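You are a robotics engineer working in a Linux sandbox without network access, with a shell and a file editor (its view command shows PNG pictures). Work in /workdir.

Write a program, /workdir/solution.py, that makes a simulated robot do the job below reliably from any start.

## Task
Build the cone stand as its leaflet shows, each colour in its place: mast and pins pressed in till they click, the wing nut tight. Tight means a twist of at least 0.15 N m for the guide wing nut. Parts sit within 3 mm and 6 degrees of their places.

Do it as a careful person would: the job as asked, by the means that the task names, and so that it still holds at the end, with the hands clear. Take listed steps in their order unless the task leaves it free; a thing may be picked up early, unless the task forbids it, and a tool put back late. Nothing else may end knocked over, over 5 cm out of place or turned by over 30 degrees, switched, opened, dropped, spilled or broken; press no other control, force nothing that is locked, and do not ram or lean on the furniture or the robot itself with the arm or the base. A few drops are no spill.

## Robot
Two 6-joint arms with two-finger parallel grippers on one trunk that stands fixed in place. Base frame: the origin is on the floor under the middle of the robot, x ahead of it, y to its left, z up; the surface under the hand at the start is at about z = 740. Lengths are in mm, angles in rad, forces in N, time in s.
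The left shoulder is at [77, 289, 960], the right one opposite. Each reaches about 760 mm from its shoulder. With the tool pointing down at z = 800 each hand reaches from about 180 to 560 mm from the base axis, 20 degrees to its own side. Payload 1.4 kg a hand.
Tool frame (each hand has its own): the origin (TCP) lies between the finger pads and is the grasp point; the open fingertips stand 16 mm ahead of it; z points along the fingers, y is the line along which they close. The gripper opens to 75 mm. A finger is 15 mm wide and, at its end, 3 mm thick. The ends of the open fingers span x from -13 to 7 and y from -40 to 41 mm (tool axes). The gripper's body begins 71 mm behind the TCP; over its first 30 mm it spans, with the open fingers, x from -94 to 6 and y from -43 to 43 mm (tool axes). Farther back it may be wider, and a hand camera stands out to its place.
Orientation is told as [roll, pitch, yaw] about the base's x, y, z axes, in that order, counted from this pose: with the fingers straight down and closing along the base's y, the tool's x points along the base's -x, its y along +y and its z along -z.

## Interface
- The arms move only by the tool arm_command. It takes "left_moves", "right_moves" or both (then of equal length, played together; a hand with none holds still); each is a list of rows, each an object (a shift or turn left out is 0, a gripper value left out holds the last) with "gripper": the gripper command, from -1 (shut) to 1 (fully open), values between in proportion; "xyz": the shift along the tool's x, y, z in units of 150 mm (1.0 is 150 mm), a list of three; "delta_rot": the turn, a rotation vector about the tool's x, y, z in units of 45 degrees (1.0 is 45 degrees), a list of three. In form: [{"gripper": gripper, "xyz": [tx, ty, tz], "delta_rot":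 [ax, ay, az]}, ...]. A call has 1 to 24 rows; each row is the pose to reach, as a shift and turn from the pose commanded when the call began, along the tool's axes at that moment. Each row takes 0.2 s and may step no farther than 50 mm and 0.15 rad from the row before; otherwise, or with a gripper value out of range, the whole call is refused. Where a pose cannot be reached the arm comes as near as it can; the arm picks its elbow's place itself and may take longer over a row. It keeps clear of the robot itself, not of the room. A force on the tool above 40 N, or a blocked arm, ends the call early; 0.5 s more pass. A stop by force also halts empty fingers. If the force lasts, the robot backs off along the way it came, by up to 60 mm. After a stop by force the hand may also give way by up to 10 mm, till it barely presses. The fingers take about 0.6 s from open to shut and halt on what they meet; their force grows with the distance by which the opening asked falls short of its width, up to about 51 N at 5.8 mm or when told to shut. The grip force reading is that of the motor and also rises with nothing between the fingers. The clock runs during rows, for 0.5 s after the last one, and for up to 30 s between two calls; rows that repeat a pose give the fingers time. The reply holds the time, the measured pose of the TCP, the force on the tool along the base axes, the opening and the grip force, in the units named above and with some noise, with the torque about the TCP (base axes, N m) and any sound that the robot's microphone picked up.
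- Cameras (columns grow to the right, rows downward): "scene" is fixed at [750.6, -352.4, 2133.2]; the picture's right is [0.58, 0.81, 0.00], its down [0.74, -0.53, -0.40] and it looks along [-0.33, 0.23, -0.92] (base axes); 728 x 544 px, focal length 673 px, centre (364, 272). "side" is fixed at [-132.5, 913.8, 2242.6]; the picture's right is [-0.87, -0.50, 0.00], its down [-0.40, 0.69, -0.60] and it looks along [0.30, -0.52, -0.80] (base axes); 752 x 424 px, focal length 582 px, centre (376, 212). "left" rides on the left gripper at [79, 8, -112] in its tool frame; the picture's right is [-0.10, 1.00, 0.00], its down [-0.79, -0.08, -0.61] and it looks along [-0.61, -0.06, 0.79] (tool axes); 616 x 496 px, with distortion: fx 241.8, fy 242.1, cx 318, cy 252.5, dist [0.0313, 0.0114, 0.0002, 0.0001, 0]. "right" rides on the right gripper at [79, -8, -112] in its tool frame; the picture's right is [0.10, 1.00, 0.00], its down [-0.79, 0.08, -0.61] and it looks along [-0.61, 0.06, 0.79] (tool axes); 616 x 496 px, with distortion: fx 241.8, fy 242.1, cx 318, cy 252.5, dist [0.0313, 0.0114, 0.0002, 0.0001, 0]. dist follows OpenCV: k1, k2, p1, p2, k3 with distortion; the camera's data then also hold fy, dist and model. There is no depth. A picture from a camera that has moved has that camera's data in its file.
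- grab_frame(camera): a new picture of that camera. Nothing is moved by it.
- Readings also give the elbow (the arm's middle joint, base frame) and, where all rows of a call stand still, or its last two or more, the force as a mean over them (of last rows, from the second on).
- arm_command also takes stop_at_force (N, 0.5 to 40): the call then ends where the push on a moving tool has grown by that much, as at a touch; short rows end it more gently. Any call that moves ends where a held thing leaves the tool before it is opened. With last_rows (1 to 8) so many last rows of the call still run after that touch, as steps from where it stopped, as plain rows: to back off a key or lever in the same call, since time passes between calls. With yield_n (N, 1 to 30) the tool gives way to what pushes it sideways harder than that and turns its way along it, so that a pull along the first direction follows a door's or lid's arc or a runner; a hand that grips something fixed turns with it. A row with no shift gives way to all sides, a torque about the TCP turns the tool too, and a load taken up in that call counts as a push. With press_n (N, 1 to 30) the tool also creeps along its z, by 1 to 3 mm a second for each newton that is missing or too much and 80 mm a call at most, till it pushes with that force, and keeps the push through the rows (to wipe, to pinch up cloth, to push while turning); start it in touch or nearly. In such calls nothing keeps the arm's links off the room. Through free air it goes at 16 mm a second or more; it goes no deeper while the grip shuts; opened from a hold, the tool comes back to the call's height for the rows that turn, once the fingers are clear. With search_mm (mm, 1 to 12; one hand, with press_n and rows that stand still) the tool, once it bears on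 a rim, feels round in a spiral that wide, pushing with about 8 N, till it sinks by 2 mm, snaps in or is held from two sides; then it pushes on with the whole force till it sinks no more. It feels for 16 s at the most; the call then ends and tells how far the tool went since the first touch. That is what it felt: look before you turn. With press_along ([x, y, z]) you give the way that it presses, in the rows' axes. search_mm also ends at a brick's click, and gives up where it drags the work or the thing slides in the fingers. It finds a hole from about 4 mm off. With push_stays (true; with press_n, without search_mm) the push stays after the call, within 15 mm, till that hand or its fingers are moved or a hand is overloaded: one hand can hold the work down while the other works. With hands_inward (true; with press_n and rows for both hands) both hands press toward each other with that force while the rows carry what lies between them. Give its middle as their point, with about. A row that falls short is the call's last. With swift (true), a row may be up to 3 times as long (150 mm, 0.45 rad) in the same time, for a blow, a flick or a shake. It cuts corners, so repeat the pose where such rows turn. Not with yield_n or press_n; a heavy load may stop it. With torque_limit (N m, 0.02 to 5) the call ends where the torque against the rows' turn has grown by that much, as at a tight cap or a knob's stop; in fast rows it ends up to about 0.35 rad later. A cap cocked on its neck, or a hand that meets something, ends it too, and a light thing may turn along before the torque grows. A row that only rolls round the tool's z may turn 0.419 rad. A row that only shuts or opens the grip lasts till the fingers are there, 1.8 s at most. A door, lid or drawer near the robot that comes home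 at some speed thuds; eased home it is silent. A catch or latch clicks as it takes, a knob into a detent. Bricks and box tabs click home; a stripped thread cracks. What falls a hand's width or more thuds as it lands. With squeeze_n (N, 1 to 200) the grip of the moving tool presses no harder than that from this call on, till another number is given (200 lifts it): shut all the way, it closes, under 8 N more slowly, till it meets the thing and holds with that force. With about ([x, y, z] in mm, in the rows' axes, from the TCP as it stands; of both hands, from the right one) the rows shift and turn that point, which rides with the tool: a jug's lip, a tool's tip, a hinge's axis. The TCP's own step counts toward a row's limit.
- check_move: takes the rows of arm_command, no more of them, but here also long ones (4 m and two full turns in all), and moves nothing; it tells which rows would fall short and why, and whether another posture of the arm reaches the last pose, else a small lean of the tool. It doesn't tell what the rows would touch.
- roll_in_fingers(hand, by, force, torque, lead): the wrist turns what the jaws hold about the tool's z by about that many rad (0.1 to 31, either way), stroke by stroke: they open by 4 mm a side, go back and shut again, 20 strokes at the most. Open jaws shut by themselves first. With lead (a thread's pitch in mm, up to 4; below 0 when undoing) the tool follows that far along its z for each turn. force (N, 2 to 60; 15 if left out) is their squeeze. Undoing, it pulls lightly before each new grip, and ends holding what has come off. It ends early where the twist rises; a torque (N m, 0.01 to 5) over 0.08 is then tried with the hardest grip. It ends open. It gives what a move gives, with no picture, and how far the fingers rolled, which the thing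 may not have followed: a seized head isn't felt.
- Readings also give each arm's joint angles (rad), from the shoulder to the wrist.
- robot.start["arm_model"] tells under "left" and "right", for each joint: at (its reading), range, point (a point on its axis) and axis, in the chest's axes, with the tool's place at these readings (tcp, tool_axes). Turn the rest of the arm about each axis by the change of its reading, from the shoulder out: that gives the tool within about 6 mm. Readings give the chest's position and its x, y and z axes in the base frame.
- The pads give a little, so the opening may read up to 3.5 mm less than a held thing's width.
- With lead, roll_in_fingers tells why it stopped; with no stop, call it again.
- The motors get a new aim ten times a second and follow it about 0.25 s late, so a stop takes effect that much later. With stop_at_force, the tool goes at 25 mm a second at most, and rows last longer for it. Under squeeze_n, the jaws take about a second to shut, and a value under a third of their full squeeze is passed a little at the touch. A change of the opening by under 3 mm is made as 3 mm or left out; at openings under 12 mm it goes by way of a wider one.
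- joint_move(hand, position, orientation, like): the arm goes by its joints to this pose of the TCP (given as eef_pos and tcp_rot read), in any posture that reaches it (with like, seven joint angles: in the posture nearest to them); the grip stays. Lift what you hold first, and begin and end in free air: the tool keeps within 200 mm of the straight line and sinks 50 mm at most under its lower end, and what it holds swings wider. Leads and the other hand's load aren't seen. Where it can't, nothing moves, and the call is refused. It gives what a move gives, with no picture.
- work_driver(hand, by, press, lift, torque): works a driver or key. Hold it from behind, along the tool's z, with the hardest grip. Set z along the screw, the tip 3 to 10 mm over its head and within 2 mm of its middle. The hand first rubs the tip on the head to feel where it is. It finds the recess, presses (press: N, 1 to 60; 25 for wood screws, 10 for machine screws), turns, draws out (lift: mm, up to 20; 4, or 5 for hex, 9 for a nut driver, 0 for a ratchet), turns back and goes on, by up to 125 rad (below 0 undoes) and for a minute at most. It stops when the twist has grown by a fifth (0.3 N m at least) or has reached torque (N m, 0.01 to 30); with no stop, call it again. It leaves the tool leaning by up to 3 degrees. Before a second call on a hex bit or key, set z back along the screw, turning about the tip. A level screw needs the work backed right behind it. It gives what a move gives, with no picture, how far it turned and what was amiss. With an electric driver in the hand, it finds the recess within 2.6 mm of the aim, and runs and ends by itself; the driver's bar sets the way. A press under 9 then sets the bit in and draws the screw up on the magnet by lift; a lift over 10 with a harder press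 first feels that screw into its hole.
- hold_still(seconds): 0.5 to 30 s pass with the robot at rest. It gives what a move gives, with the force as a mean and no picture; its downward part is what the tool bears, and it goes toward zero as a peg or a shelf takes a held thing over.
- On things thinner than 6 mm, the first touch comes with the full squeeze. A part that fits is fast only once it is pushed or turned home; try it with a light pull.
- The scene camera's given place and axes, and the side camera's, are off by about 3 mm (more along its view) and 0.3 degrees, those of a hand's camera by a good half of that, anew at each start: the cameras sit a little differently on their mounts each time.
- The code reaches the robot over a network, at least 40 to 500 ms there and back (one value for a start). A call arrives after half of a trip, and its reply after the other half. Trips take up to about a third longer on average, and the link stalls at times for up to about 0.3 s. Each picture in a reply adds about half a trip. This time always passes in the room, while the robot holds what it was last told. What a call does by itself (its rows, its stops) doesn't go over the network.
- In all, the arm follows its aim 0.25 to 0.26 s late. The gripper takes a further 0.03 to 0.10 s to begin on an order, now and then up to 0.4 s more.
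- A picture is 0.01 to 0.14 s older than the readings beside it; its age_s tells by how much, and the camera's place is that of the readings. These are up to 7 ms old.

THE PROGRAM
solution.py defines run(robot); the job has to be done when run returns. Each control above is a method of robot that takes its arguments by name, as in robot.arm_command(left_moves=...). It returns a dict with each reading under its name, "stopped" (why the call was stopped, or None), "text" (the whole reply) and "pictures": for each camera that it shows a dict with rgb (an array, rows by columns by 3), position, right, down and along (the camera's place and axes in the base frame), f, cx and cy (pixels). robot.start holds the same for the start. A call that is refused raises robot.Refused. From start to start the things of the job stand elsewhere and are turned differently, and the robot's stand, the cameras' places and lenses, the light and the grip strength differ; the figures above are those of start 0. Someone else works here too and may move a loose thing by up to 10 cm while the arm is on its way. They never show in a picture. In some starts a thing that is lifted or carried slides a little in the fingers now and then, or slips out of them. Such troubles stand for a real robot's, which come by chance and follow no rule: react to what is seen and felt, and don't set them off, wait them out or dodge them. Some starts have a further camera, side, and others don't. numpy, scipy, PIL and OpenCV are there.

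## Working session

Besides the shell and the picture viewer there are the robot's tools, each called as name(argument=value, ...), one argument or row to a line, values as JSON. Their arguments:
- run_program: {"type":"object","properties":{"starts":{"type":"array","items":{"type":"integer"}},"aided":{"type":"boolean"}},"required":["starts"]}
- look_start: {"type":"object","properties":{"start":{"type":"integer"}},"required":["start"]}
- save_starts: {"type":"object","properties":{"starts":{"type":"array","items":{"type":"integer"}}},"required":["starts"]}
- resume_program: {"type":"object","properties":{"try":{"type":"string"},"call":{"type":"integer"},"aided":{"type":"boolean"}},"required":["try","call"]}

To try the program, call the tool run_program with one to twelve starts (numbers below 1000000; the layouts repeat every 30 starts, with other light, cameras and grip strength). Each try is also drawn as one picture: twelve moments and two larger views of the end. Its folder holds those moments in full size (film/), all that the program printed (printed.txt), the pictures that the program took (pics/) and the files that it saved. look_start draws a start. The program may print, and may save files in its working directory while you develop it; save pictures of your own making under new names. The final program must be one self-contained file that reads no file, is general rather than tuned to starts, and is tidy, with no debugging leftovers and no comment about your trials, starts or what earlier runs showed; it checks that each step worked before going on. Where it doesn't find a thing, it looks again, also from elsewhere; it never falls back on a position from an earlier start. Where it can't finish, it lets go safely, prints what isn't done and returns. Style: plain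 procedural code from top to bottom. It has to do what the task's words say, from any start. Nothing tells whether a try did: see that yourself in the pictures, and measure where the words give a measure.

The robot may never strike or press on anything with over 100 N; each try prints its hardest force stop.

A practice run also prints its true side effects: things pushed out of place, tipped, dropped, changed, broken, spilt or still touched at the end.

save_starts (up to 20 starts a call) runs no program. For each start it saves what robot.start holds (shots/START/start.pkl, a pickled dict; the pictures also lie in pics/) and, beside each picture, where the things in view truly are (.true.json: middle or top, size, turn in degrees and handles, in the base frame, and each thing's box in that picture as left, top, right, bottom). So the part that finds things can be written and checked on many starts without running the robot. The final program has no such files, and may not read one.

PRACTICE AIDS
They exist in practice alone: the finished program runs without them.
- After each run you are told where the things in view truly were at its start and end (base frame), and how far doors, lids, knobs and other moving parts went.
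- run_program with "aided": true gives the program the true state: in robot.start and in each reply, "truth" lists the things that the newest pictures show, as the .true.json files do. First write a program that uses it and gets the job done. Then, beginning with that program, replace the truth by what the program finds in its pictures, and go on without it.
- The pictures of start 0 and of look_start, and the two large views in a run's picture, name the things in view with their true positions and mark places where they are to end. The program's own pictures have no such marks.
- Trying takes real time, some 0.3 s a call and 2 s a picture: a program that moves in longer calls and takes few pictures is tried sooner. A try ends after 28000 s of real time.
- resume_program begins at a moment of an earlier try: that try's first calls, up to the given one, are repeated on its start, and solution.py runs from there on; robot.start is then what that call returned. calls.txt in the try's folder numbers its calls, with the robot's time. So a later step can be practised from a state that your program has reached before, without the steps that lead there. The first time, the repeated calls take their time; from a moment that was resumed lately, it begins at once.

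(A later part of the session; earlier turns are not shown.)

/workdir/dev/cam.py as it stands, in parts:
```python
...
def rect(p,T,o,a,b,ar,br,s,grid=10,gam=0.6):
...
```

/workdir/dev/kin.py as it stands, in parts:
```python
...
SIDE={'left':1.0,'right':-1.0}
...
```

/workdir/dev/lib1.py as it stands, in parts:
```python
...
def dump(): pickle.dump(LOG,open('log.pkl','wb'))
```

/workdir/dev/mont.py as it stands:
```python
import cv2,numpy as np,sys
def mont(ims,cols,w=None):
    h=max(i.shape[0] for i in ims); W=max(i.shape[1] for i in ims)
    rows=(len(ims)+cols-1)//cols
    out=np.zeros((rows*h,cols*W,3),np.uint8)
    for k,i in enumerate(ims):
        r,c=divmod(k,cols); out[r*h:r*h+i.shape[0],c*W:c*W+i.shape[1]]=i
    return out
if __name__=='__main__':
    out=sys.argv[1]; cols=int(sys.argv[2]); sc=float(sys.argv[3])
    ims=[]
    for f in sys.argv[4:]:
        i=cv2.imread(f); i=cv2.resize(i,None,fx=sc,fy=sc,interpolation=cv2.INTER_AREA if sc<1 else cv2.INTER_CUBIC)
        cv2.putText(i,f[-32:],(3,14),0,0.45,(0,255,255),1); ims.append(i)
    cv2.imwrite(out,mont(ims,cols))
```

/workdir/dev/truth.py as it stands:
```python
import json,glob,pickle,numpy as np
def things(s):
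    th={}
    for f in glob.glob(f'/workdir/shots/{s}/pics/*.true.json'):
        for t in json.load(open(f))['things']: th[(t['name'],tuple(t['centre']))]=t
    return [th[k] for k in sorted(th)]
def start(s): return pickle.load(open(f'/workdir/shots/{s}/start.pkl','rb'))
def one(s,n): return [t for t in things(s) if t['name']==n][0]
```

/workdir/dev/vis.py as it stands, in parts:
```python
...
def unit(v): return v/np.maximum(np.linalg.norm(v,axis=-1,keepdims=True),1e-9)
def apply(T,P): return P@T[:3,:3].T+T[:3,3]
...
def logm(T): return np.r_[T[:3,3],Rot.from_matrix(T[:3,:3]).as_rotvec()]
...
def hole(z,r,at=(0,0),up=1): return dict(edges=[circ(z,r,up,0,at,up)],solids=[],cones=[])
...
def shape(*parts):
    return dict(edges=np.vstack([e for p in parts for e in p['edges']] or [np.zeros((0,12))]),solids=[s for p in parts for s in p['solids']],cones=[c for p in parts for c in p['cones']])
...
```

View /workdir/dev/m1.png

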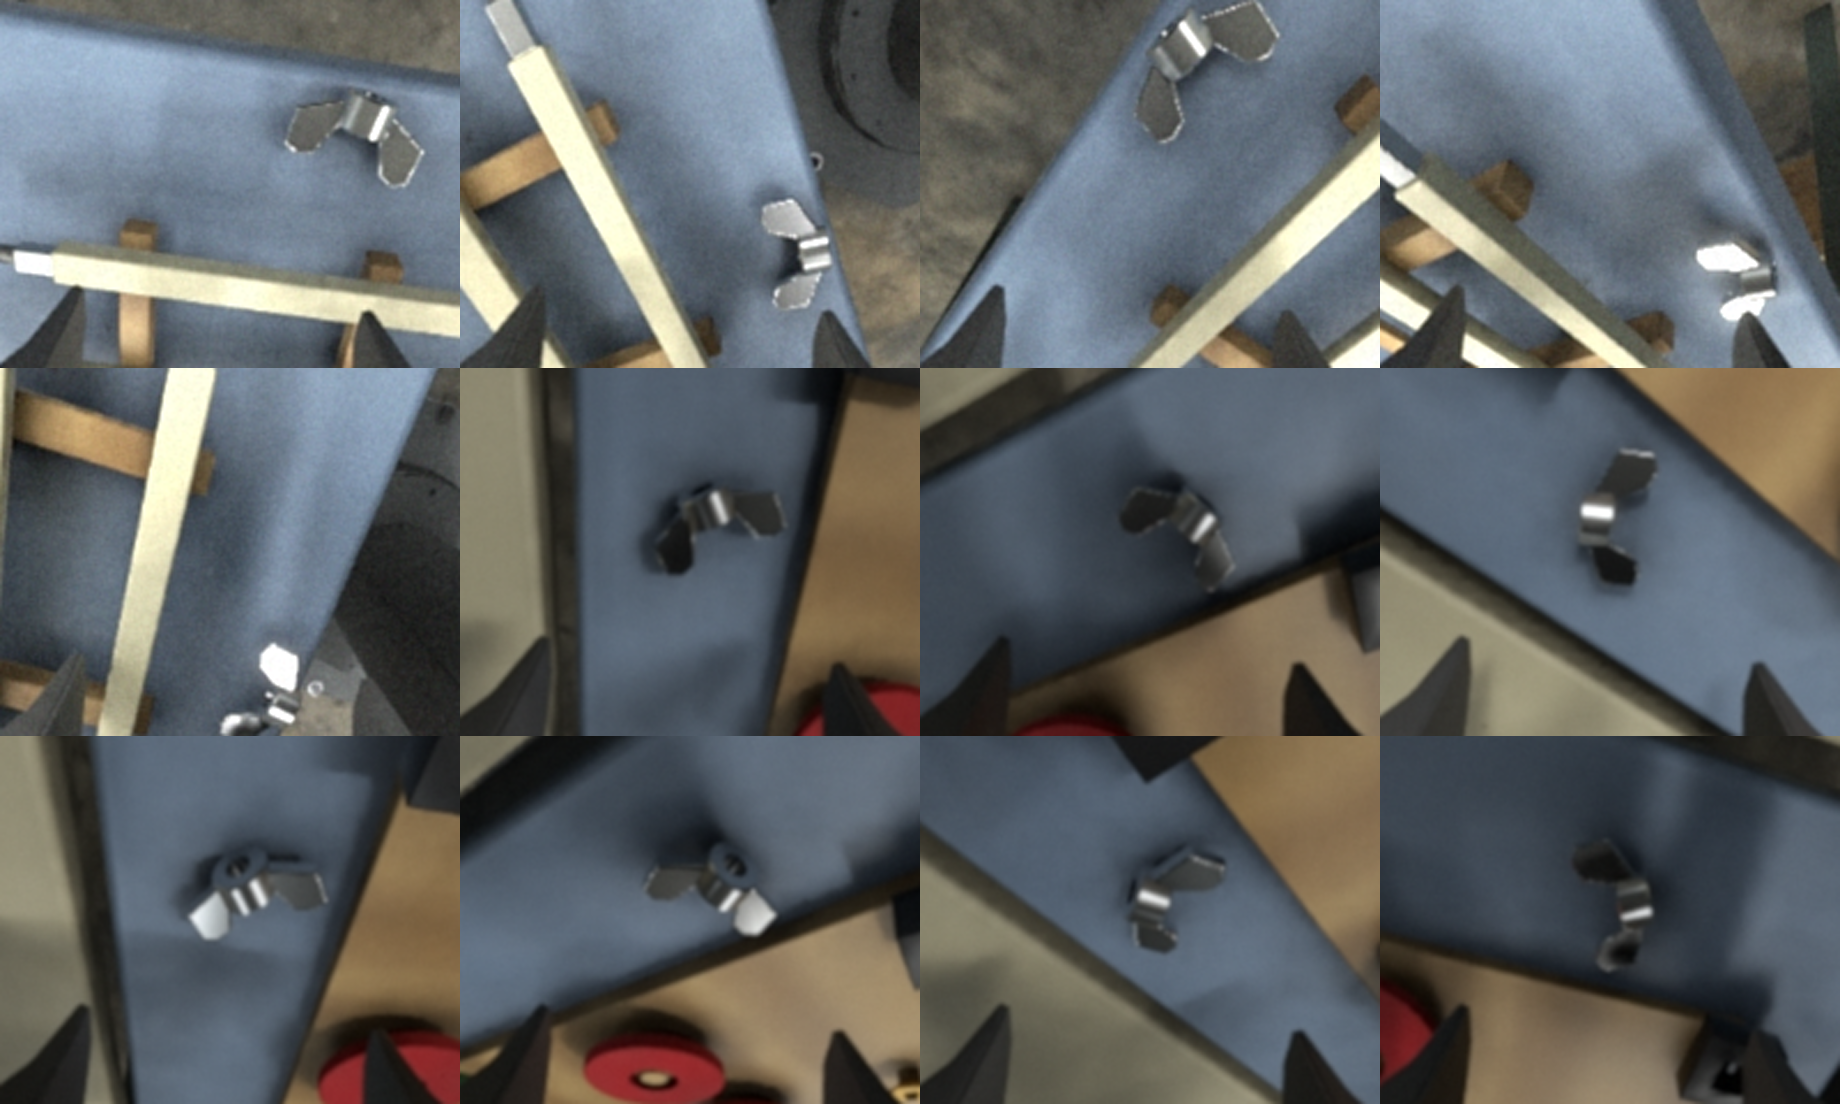

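```bash
cd /workdir/dev; ls -l --time-style=full-iso ../runs/007_start13 ../runs/007_start21 | grep -v total | awk '{print $7,$9}' | tr '\n' ' '
python3 - <<'E'
import re
s=open('models0.py').read()
s=s.replace("s_w=13,s_h=45,s_hole=5.3,p_y=95,p_r=3.3","s_w=12,s_h=45,s_hole=5.1,p_y=95,p_r=3.1").replace("h_r1=15","h_r1=16").replace("pad_hole=9.5","pad_hole=9.9").replace("d_h=8,d_ri=40,d_hub=8","d_h=9,d_ri=40,d_hub=8.7").replace("g_h=8,g_z0=2,g_sw=6,g_boss=11,g_bh=12","g_h=8,g_z0=0,g_sw=6,g_boss=10,g_bh=12").replace("bd_x=152","bd_x=150").replace("bl_x0=118,bl_x1=148,bl_y=100,bl_h=24","bl_x0=120,bl_x1=150,bl_y=100,bl_h=22").replace("pin_l=75,pin_fr=9,pin_fh=3","pin_l=80,pin_fr=8.7,pin_fh=3").replace("k_r0=30,k_r1=20,k_z0=5,k_z1=108","k_r0=31.2,k_r1=21.5,k_z0=10,k_z1=108")
s=s.replace("shape(hole(D['d_h'],D['d_r']),hole(D['d_h'],D['d_ri']),","shape(hole(D['d_h'],D['d_r']),")
open('models0.py','w').write(s)
s=open('ba.py').read()
s=s.replace("    Wp=apply(o['T'],P[i,:3]);bad=np.zeros(len(i),bool)","    Wp=apply(o['T'],P[i,:3]);bad=Wp[:,2]<741.3")
s=s.replace("(133,68*k,24)","(135,68*k,22)")
open('ba.py','w').write(s)
E
cat > c5.py <<'E'
from ba import *
import sys
from truth import *
np.set_printoptions(precision=2,suppress=True,linewidth=170)
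s=int(sys.argv[1])
L=pickle.load(open(f'../runs/007_start{s}/log.pkl','rb'))
V=[view(e) for e in L];O=scene_objs(s);D=dict(DIM)
for o in O: o['sig0']=o['sig'];o['sig']=[1e-3]*3+[1e-5]*3
# per hand: start from the best-fitting view's error
for h in SIDE:
    best=None
    for v in V:
        if v['e']['h']!=h: continue
        solve([v],O,D,Rs=(30,20,12,8,5));sc=v['q'][0]*v['q'][1]**4
        if best is None or sc>best[0]: best=(sc,inv(v['C0'])@v['C'])
    for v in V:
        if v['e']['h']!=h: continue
        v['C']=v['C0']=v['C0']@best[1];v['sig']=(4,0.02);solve([v],O,D,Rs=(14,10,7,5))
for o in O: o['sig']=o['sig0']
dims='h_r0 h_r1 h_hole pad_r pad_hole d_r d_h d_hub d_hubh d_hole c_w c_hole g_h g_bh g_hole bd_h bl_x0 bl_h bd_x pin_r pin_l pin_fr w_r w_hole k_r0 k_r1 k_z0 k_z1 b_h s_h'.split()
sd=solve(V,O,D,dims,Rs=(5,4,3,3,2,2,2))
print(' '.join(f'{k}={D[k]:.2f}' for k,e in zip(dims,sd)))
print(np.array([v['q'][1] for v in V]))
for o in O: print(o['kind'],logm(inv(o['T0'])@o['T'])*[1,1,1,57.3,57.3,57.3]) if o['kind'] in('washer','pin','board','guide') else 0
for v in V: del v['img']
pickle.dump((V,O),open(f'v{s}.pkl','wb'))
E
export OMP_NUM_THREADS=1 OPENBLAS_NUM_THREADS=1; (python3 c5.py 13 > o3.txt; ) & (python3 c5.py 21 > o0.txt) ; wait; echo; cat o3.txt o0.txt
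cat > c6.py <<'E'
from ba import *
from cam import rect
from mont import mont
V,O=pickle.load(open('v13.pkl','rb'));ims=[];Z=np.array([0,0,1.])
def side(v,c,ar,br,s):
    d=c-v['C'][:3,3];d[2]=0;a=unit(np.cross(d,Z));return rect(v['p'],v['C'],c,a,-Z,ar,br,s,grid=5,gam=0.9)
near=lambda v,k:min([o for o in O if o['kind']==k],key=lambda o:np.linalg.norm(np.cross(unit(o['T'][:3,3]-v['C'][:3,3]),v['C'][:3,:3]@unit(np.array([0,-.35,1])))))['T'][:3,3]*(1,1,0)+(0,0,740)
tag=lambda t:[v for v in V if v['e']['tag']==t]
r1=[side(v,near(v,'pin'),(-25,25),(-125,-5),6) for v in tag('pin')]+[side(v,near(v,'cone'),(-40,40),(-125,-5+0),6)[:720] for v in tag('cone')[-1:]]+[side(v,near(v,'cone'),(-40,40),(-115,5),6) for v in tag('cone')[:1]]
r2=[side(v,near(v,'dish'),(-50,50),(-45,30),6) for v in tag('dish')[-1:]]+[rect(v['p'],v['C'],near(v,'dish')+(0,0,9),np.array([0,-1.,0]),np.array([-1.,0,0]),(-50,50),(-25,50),6,grid=5,gam=1) for v in tag('dish')[:1]]+[side(v,near(v,'washer'),(-25,25),(-35,2.5),12) for v in tag('washer')[-1:]]
a,b=np.hstack(r1),np.hstack(r2);cv2.imwrite('m1.png',mont([a,b],1)[:a.shape[0]+b.shape[0]])
E
python3 c6.py
```

```text
  00:00:00.000000000 calls.txt 01:27:40.055647404 film 00:00:00.000000000 film.png 01:27:28.899647905 log.pkl 01:27:28.865451851 pics 01:27:14.391648557 printed.txt 01:24:00.930713875 solution.py     00:00:00.000000000 calls.txt 01:27:21.559648235 film 00:00:00.000000000 film.png 01:27:11.151648703 log.pkl 01:27:11.113332307 pics 01:26:56.619649355 printed.txt 01:23:59.845807110 solution.py 
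h_r0=22.25 h_r1=15.98 h_hole=1.17 pad_r=27.65 pad_hole=9.81 d_r=43.13 d_h=8.23 d_hub=8.25 d_hubh=15.19 d_hole=3.22 c_w=13.04 c_hole=5.50 g_h=7.31 g_bh=11.70 g_hole=3.60 bd_h=7.40 bl_x0=119.82 bl_h=21.26 bd_x=150.17 pin_r=2.83 pin_l=80.95 pin_fr=8.92 w_r=9.05 w_hole=2.78 k_r0=31.40 k_r1=21.48 k_z0=11.32 k_z1=108.05 b_h=19.08 s_h=44.21
[0.24 0.27 0.23 0.36 0.3  0.78 0.76 0.77 0.53 0.72 0.25 0.29 0.5  0.32 0.33 0.26 0.75 0.75 0.76 0.55 0.61]
washer [-0.47 -1.    0.06  0.04 -0.01 -0.  ]
board [ 0.51 -0.87  0.   -0.   -0.    0.  ]
guide [ 0.23  0.58 -0.07  0.08  0.34  0.54]
pin [-0.23 -1.1  -2.91  0.08 -0.34 -0.  ]
pin [ 0.54 -0.73 -0.58  0.44 -0.53 -0.  ]
pin [ 0.25 -0.15 -0.64  0.97  0.12 -0.  ]
h_r0=22.41 h_r1=14.12 h_hole=3.23 pad_r=27.75 pad_hole=9.85 d_r=43.23 d_h=7.84 d_hub=8.79 d_hubh=14.45 d_hole=3.30 c_w=12.89 c_hole=5.49 g_h=7.13 g_bh=11.54 g_hole=3.60 bd_h=7.26 bl_x0=119.52 bl_h=20.98 bd_x=151.35 pin_r=2.79 pin_l=85.33 pin_fr=9.04 w_r=8.54 w_hole=3.09 k_r0=31.58 k_r1=21.74 k_z0=8.89 k_z1=106.28 b_h=18.92 s_h=43.81
[0.82 0.74 0.73 0.74 0.73 0.71 0.77 0.8  0.73 0.68 0.68 0.68 0.76 0.74 0.7  0.69 0.81 0.76 0.78 0.67 0.58]
washer [-0.47 -0.09  0.01  0.39 -0.2   0.  ]
board [ 1.14  0.73  0.   -0.   -0.    0.46]
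guide [ 0.18  0.67 -0.13 -0.11  0.24 -0.09]
pin [ 0.97  1.49 -3.07 -0.12  0.04 -0.  ]
pin [ 0.39  1.72 -0.22  0.07  0.18  0.  ]
pin [ 0.05  1.84 -0.47 -0.02 -0.25 -0.  ]
```

View /workdir/dev/m1.png

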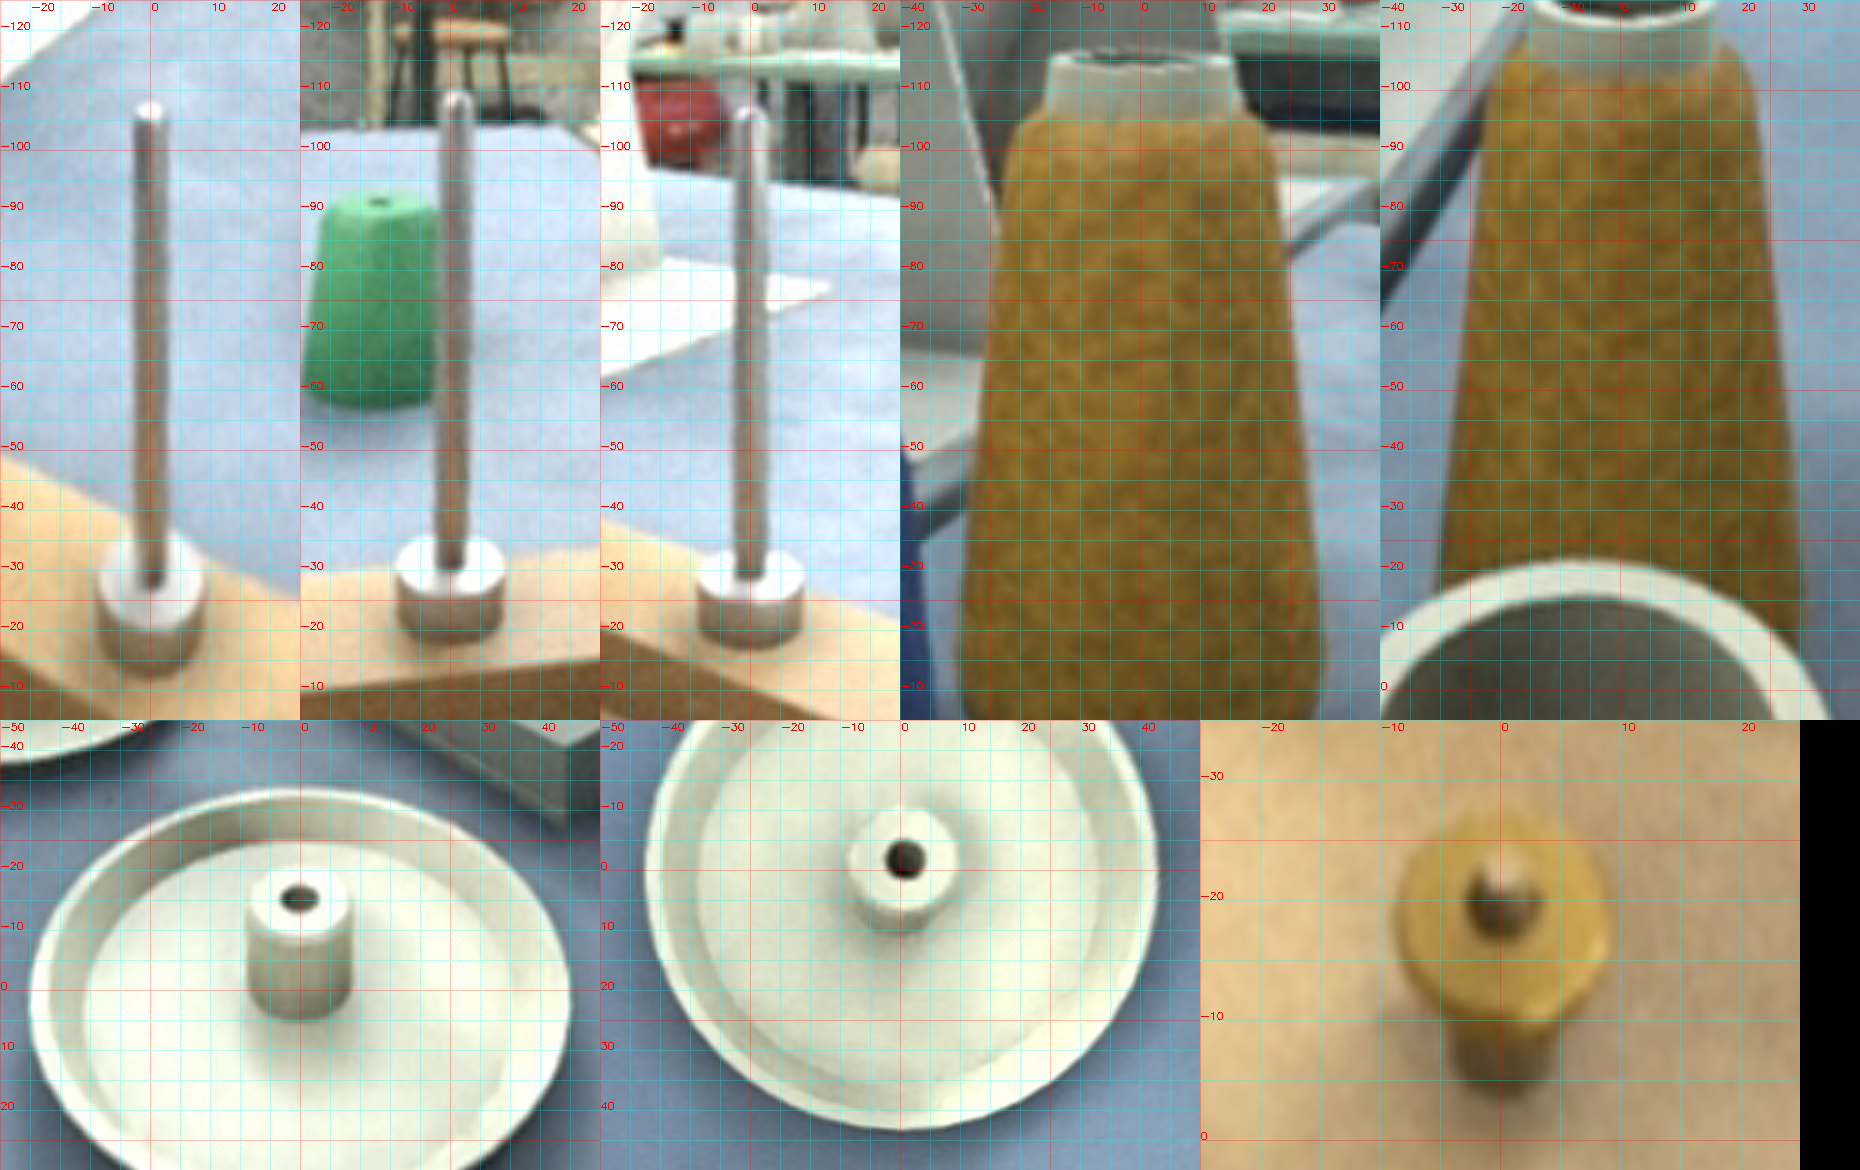

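```bash
cd /workdir; ls; ls dev
```

```text
dev
pics
runs
shots
solution.py
start0
ba.py
c1.py
c2.py
c3.pkl
c3.py
c4.py
c5.py
c6.py
cam.py
cam0.pkl
cam15.pkl
cam3.pkl
e1.py
e2.py
k0.py
k1.py
kin.py
lib0.py
lib1.py
m1.png
m2.png
m3.png
models0.py
mont.py
o0.txt
o15.txt
o3.txt
tab.py
tab2.py
truth.py
v13.pkl
v21.pkl
vis.py
```

```bash
cd /workdir/dev; cat kin.py lib1.py
```

```text
import numpy as np
from scipy.spatial.transform import Rotation as Rot
SIDE={'left':1.0,'right':-1.0}
Q_LO=np.array([-2.583,-1.535,0.035,-1.535,0.035,-2.059]);Q_HI=np.array([3.019,2.059,3.054,1.535,3.106,2.059])
def rx(a): c,s=np.cos(a),np.sin(a); return np.array([[1,0,0],[0,c,-s],[0,s,c]])
def ry(a): c,s=np.cos(a),np.sin(a); return np.array([[c,0,s],[0,1,0],[-s,0,c]])
def rz(a): c,s=np.cos(a),np.sin(a); return np.array([[c,-s,0],[s,c,0],[0,0,1]])
def frame(R=np.eye(3),p=(0,0,0)):
    T=np.eye(4);T[:3,:3]=R;T[:3,3]=p;return T
def links(h,q):
    s=SIDE[h]
    a=frame(rz(-s*q[0]),(60,300*s,960))
    b=a@frame(ry(q[1]),(20,0,0))
    c=b@frame(ry(q[2]),(0,0,264))
    d=c@frame(ry(q[3]),(-60,0,245))
    e=d@frame(rx(-s*q[4]),(0,0,74))
    f=e@frame(ry(q[5]))
    t=f@frame(np.array([[1,0,0],[0,0,-s],[0,s,0]]),(44,-s*166.3,0))
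    return [a,b,c,d,e,f,t]
def fk(h,q): return links(h,q)[-1]
def ik(h,T):
    s=SIDE[h];x,z=T[:3,0],T[:3,2]
    W=T[:3,3]-166.3*z-44*x-(60,300*s,960)
    yaw=np.arctan2(W[1],W[0]);B=rz(-yaw);W=B@W;x=B@x;z=B@z
    q5=np.arccos(np.clip(-s*z[1],-1,1));pitch=np.arctan2(z[0],z[2])
    xe=(ry(pitch)@rx(-s*q5)).T@x;q6=np.arctan2(-xe[2],xe[0])
    u,w=W[0]-20-74*np.sin(pitch),W[2]-74*np.cos(pitch)
    L=np.hypot(60,245);off=np.arctan2(60,245)
    c=(u*u+w*w-264**2-L*L)/(2*264*L)
    if abs(c)>1: return None
    e=np.arccos(c);q2=np.arctan2(u,w)-np.arctan2(L*np.sin(e),264+L*c);q3=e+off
    q4=(pitch-q2-q3+np.pi)%(2*np.pi)-np.pi
    return np.array([-s*yaw,q2,q3,q4,q5,q6])
def margin(q):
    if q is None: return -1
    return min((q-Q_LO).min(),(Q_HI-q).min(),(q[2]-0.24)*0.4)
R0=np.diag([-1.,1,-1])
def tool(p,yaw,pitch,roll=0): return frame(rz(yaw)@ry(-pitch)@R0@rz(roll),p)
import cv2, pickle
S={};LOG=[]
def rpy2R(r): return Rot.from_euler('xyz',r).as_matrix()@R0
def joints(h): return np.delete(np.array(S['r'][h+'_joint angles'],float),2)
def pose(h): return frame(rpy2R(S['r'][h+'_tcp_rot']),S['r'][h+'_eef_pos'])
def init(robot):
    S['robot']=robot; S['r']=robot.start
    S['cmd']={h:pose(h) for h in SIDE}
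def send(h,Ts,grip=None,**kw):
    for i in range(0,len(Ts),24):
        Ci=np.linalg.inv(S['cmd'][h]);rows=[]
        for T in Ts[i:i+24]:
            D=Ci@T;rows.append({'xyz':list(D[:3,3]/150),'delta_rot':list(Rot.from_matrix(D[:3,:3]).as_rotvec()/(np.pi/4))})
            if grip is not None: rows[-1]['gripper']=grip
        S['r']=S['robot'].arm_command(**{h+'_moves':rows},**kw);S['cmd'][h]=T
        if S['r']['stopped'] or 'out of reach' in S['r']['text']:
            print('STOP',S['r']['stopped'],[l for l in S['r']['text'].split('\n') if 'reach' in l]);S['cmd'][h]=pose(h);return False
    return True
def move(h,T,grip=None,step=35,astep=0.12,**kw):
    C=S['cmd'][h];d=T[:3,3]-C[:3,3];rv=Rot.from_matrix(C[:3,:3].T@T[:3,:3]).as_rotvec()
    n=int(max(1,np.ceil(np.linalg.norm(d)/step),np.ceil(np.linalg.norm(rv)/astep)))
    Ts=[frame(C[:3,:3]@Rot.from_rotvec(rv*(i+1)/n).as_matrix(),C[:3,3]+d*(i+1)/n) for i in range(n)]
    if min(margin(ik(h,t)) for t in Ts)<0.02: print('unreachable',T[:3,3]);return False
    return send(h,Ts+[T],grip,**kw)
def snap(h,tag=''):
    p=S['robot'].grab_frame(camera=h)['pictures'][h]
    LOG.append(dict(h=h,tag=tag,pic=p,r={k:v for k,v in S['r'].items() if k not in('pictures',)},cmd=dict(S['cmd'])))
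def dump(): pickle.dump(LOG,open('log.pkl','wb'))
```

```bash
cd /workdir/dev; cat vis.py models0.py
```

```text
import numpy as np, cv2
from kin import *
def unit(v): return v/np.maximum(np.linalg.norm(v,axis=-1,keepdims=True),1e-9)
def apply(T,P): return P@T[:3,:3].T+T[:3,3]
def inv(T): return frame(T[:3,:3].T,-T[:3,:3].T@T[:3,3])
def expm(v): return frame(cv2.Rodrigues(np.asarray(v[3:],float))[0],v[:3])
def logm(T): return np.r_[T[:3,3],Rot.from_matrix(T[:3,:3]).as_rotvec()]
def seg(a,b,n1,n2,n=None):
    a,b=np.array(a,float),np.array(b,float);L=np.linalg.norm(b-a);n=n or int(np.clip(L/1.5,3,60))
    P=a+(b-a)*((np.arange(n)+0.5)/n)[:,None]
    return np.hstack([P,np.tile(np.r_[(b-a)/n,n1,n2],(n,1))])
def circ(z,r,nz,nr,at=(0,0),slope=0,n=None):
    n=n or int(np.clip(r*4,16,80));a=np.arange(n)*2*np.pi/n;e=np.c_[np.cos(a),np.sin(a),0*a]
    return np.hstack([r*e+(*at,z),np.c_[-e[:,1],e[:,0],0*a]*2*np.pi*r/n,np.tile((0,0,nz),(n,1)),unit(nr*e+(0,0,slope))])
def box(x,y,z,skip=''):
    lim=np.array([x,y,z],float);E=[];I=np.eye(3)
    for k in range(3):
        i,j=(k+1)%3,(k+2)%3
        for si in (0,1):
            for sj in (0,1):
                if 'xyz'[i]+'-+'[si] in skip or 'xyz'[j]+'-+'[sj] in skip: continue
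                c=I[i]*lim[i,si]+I[j]*lim[j,sj]
                E.append(seg(c+I[k]*lim[k,0],c+I[k]*lim[k,1],I[i]*(2*si-1),I[j]*(2*sj-1)))
    return dict(edges=E,solids=[np.c_[np.vstack([I,-I]),np.r_[lim[:,1],-lim[:,0]]]],cones=[])
def cone(z0,r0,z1,r1,at=(0,0),rims='bt'):
    s=(r0-r1)/(z1-z0);a=np.arange(12)*np.pi/6;N=unit(np.c_[np.cos(a),np.sin(a),0*a+s])
    d=np.sum(N*(np.c_[np.cos(a),np.sin(a),0*a]*r0*0.97+(*at,z0)),1)
    E=[circ(z,r,nz,1,at,s) for z,r,nz,k in ((z0,r0,-1,'b'),(z1,r1,1,'t')) if k in rims]
    return dict(edges=E,solids=[np.vstack([np.c_[N,d],[0,0,1,z1],[0,0,-1,-z0]])],cones=[(z0,r0,z1,r1,*at)])
def hole(z,r,at=(0,0),up=1): return dict(edges=[circ(z,r,up,0,at,up)],solids=[],cones=[])
def sqhole(z,h,at=(0,0),up=1):
    c=np.array([(h,h,z),(-h,h,z),(-h,-h,z),(h,-h,z)])+(*at,0);n=(0,0,up)
    return dict(edges=[seg(c[i],c[i-1],n,n,5) for i in range(4)],solids=[],cones=[])
def shape(*parts):
    return dict(edges=np.vstack([e for p in parts for e in p['edges']] or [np.zeros((0,12))]),solids=[s for p in parts for s in p['solids']],cones=[c for p in parts for c in p['cones']])
def outline(S,eye):
    """all samples (point, step) in the part's frame and which face the eye"""
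    E=S['edges'];v=unit(eye-E[:,:3]);f1=np.sum(v*E[:,6:9],1);f2=np.sum(v*E[:,9:12],1)
    P=[E[:,:6]];ok=[np.maximum(f1,f2)>0.12]
    for z0,r0,z1,r1,cx,cy in S['cones']:
        d=eye-(cx,cy,0);c=(r0+(r1-r0)*(d[2]-z0)/(z1-z0))/max(np.hypot(d[0],d[1]),1e-6)
        for sg in (1,-1):
            a=np.arctan2(d[1],d[0])+sg*np.arccos(np.clip(c,-1,1));e=np.array([np.cos(a),np.sin(a),0])
            L=seg(e*r0+(cx,cy,z0),e*r1+(cx,cy,z1),e,e,int(np.clip(round((z1-z0)/10)*5,3,40)))[:,:6];P.append(L);ok.append(np.full(len(L),abs(c)<0.98))
    return np.vstack(P),np.concatenate(ok)
def blocked(solids,eye,P,shrink=0.4):
    out=np.zeros(len(P),bool);D=P-eye
    for s in solids:
        a=s[:,3]-shrink-s[:,:3]@eye;b=D@s[:,:3].T
        with np.errstate(divide='ignore',invalid='ignore'): t=a/b
        out|=np.where(b<0,t,0).max(1)<np.minimum(np.where(b>=0,t,1).min(1),1)
    return out
def pix(p,Y):
    z=np.maximum(Y[...,2],1);x=Y[...,0]/z;y=Y[...,1]/z;r=x*x+y*y
    k=p.get('dist',np.zeros(5));g=1+k[0]*r+k[1]*r*r
    return np.stack([p['f']*(x*g+2*k[2]*x*y+k[3]*(r+2*x*x))+p['cx'],p.get('fy',p['f'])*(y*g+k[2]*(r+2*y*y)+2*k[3]*x*y)+p['cy']],-1)
def camT(p):
    u,_,vt=np.linalg.svd(np.array([p['right'],p['down'],p['along']]).T);return frame(u@vt,p['position'])
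def find_edges(img,uv,n,R,K=3):
    s=np.arange(-2*R-4,2*R+5)*0.5;t=np.c_[-n[:,1],n[:,0]];prof=0
    for o in (-1,0,1):
        m=(uv[:,None]+s[None,:,None]*n[:,None]+o*t[:,None]).astype(np.float32)
        prof=prof+cv2.remap(img,m[...,0],m[...,1],cv2.INTER_CUBIC,borderMode=cv2.BORDER_REPLICATE)/3
    k=np.arange(-3,4)*0.5;k=k*np.exp(-k*k/(2*0.65**2));k/=np.sum(k*np.arange(-3,4)*0.5)
    g=np.linalg.norm(cv2.filter2D(prof,-1,k[None].astype(np.float32)),axis=2)[:,3:-3];s=s[3:-3]
    a,b,c=g[:,:-2],g[:,1:-1],g[:,2:];pk=np.where((b>a)&(b>=c),b,0)
    off=s[1:-1]+0.25*(a-c)/np.minimum(a-2*b+c,-1e-6)
    i=np.argsort(-pk,1)[:,:K]
    return np.take_along_axis(off,i,1),np.take_along_axis(pk,i,1)
from vis import *
DIM=dict(b_h=20,b_x0=-40,b_x1=40,b_y=145,t_h=10,t_x=100,t_y=40,s_x=75,s_w=12,s_h=45,s_hole=5.1,p_y=95,p_r=3.1,
 h_r0=22,h_r1=16,h_h=50,h_hole=3.5,pad_r=28,pad_h=6,pad_hole=9.9,
 d_r=43,d_h=9,d_ri=40,d_hub=8.7,d_hubh=16,d_hole=3.5,
 c_w=13,c_h=14,c_hole=5.4,
 g_x=75,g_y=108,g_w=7,g_h=8,g_z0=0,g_sw=6,g_boss=10,g_bh=12,g_hole=3.7,g_eye=5,
 m_w=5,m_l=215,m_tw=3.5,m_tl=11.5,m_sr=2.5,m_sl=10,
 bd_x=150,bd_y=105,bd_h=8,bl_x0=120,bl_x1=150,bl_y=100,bl_h=22,
 pin_r=3,pin_l=80,pin_fr=8.7,pin_fh=3,w_r=9,w_hole=3.2,w_h=2,
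 k_r0=31.2,k_r1=21.5,k_z0=10,k_z1=108,k_tr=14,k_h=115,k_hole=11)
def mk(kind,D):
    g=lambda *k:[D[x] for x in k]
    if kind=='base':
        sx,sw=g('s_x','s_w')
        return shape(box(g('b_x0','b_x1'),(-D['b_y'],D['b_y']),(0,D['b_h'])),box(g('b_x1','t_x'),(-D['t_y'],D['t_y']),(0,D['t_h']),'x-'),
          box((sx-sw,sx+sw),(-sw,sw),g('t_h','s_h')),sqhole(D['s_h'],D['s_hole'],(sx,0)),*[hole(D['b_h'],D['p_r'],(0,k*D['p_y'])) for k in(-1,0,1)])
    if kind=='holder': return shape(cone(0,D['h_r0'],D['h_h'],D['h_r1']),hole(D['h_h'],D['h_hole']))
    if kind=='pad': return shape(cone(0,D['pad_r'],D['pad_h'],D['pad_r']),hole(D['pad_h'],D['pad_hole']))
    if kind=='dish': return shape(hole(D['d_h'],D['d_r']),cone(3,D['d_hub'],D['d_hubh'],D['d_hub'],rims='t'),hole(D['d_hubh'],D['d_hole']))
    if kind=='collar': w=D['c_w'];return shape(box((-w,w),(-w,w),(0,D['c_h'])),sqhole(D['c_h'],D['c_hole']))
    if kind=='guide':
        x,w,b,sw=g('g_x','g_w','g_boss','g_sw');z=(D['g_z0'],D['g_z0']+D['g_h'])
        return shape(box((-x-w,-x+w),(-D['g_y'],D['g_y']),z),box((-x+w,-b),(-sw,sw),z,'x-x+'),box((-b,b),(-b,b),(0,D['g_bh'])),sqhole(D['g_bh'],D['g_hole']),*[hole(z[1],D['g_eye'],(-x,k*95)) for k in(-1,0,1)])
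    if kind=='mast':
        w,l,tw,tl=g('m_w','m_l','m_tw','m_tl')
        return shape(box((-w,w),(-w,w),(0,l)),box((-tw,tw),(-tw,tw),(l,l+tl),'z-'),cone(l+tl,D['m_sr'],l+tl+D['m_sl'],D['m_sr'],rims='t'))
    if kind=='board': return shape(box((-D['bd_x'],D['bd_x']),(-D['bd_y'],D['bd_y']),(0,D['bd_h'])),box(g('bl_x0','bl_x1'),(-D['bl_y'],D['bl_y']),g('bd_h','bl_h')))
    if kind=='pin': return shape(cone(0,D['pin_fr'],D['pin_fh'],D['pin_fr']),cone(D['pin_fh'],D['pin_r'],D['pin_l'],D['pin_r'],rims='t'))
    if kind=='washer': return shape(cone(0,D['w_r'],D['w_h'],D['w_r'],rims='t'),hole(D['w_h'],D['w_hole']))
    if kind=='cone': return shape(cone(D['k_z0'],D['k_r0'],D['k_z1'],D['k_r1']),hole(D['k_h'],D['k_tr']),hole(D['k_h'],D['k_hole']))
def gripper(w):
    from scipy.spatial import ConvexHull
    out=[]
    for s in(1,-1):
        V=[(x,s*(w/2+y),z) for x,z,y0,y1 in((6,16,0,3),(-3,16,0,3),(6,-62,3,27),(-90,-62,3,27),(-90,-48,3,24),(6,-48,3,24)) for y in(y0,y1)]
        e=ConvexHull(V).equations;out.append(np.c_[e[:,:3],-e[:,3]+2])
    out+=box((-94,8),(-66,66),(-92,-58))['solids']+box((-75,-13),(-31,31),(-200,-90))['solids']
    return out
```

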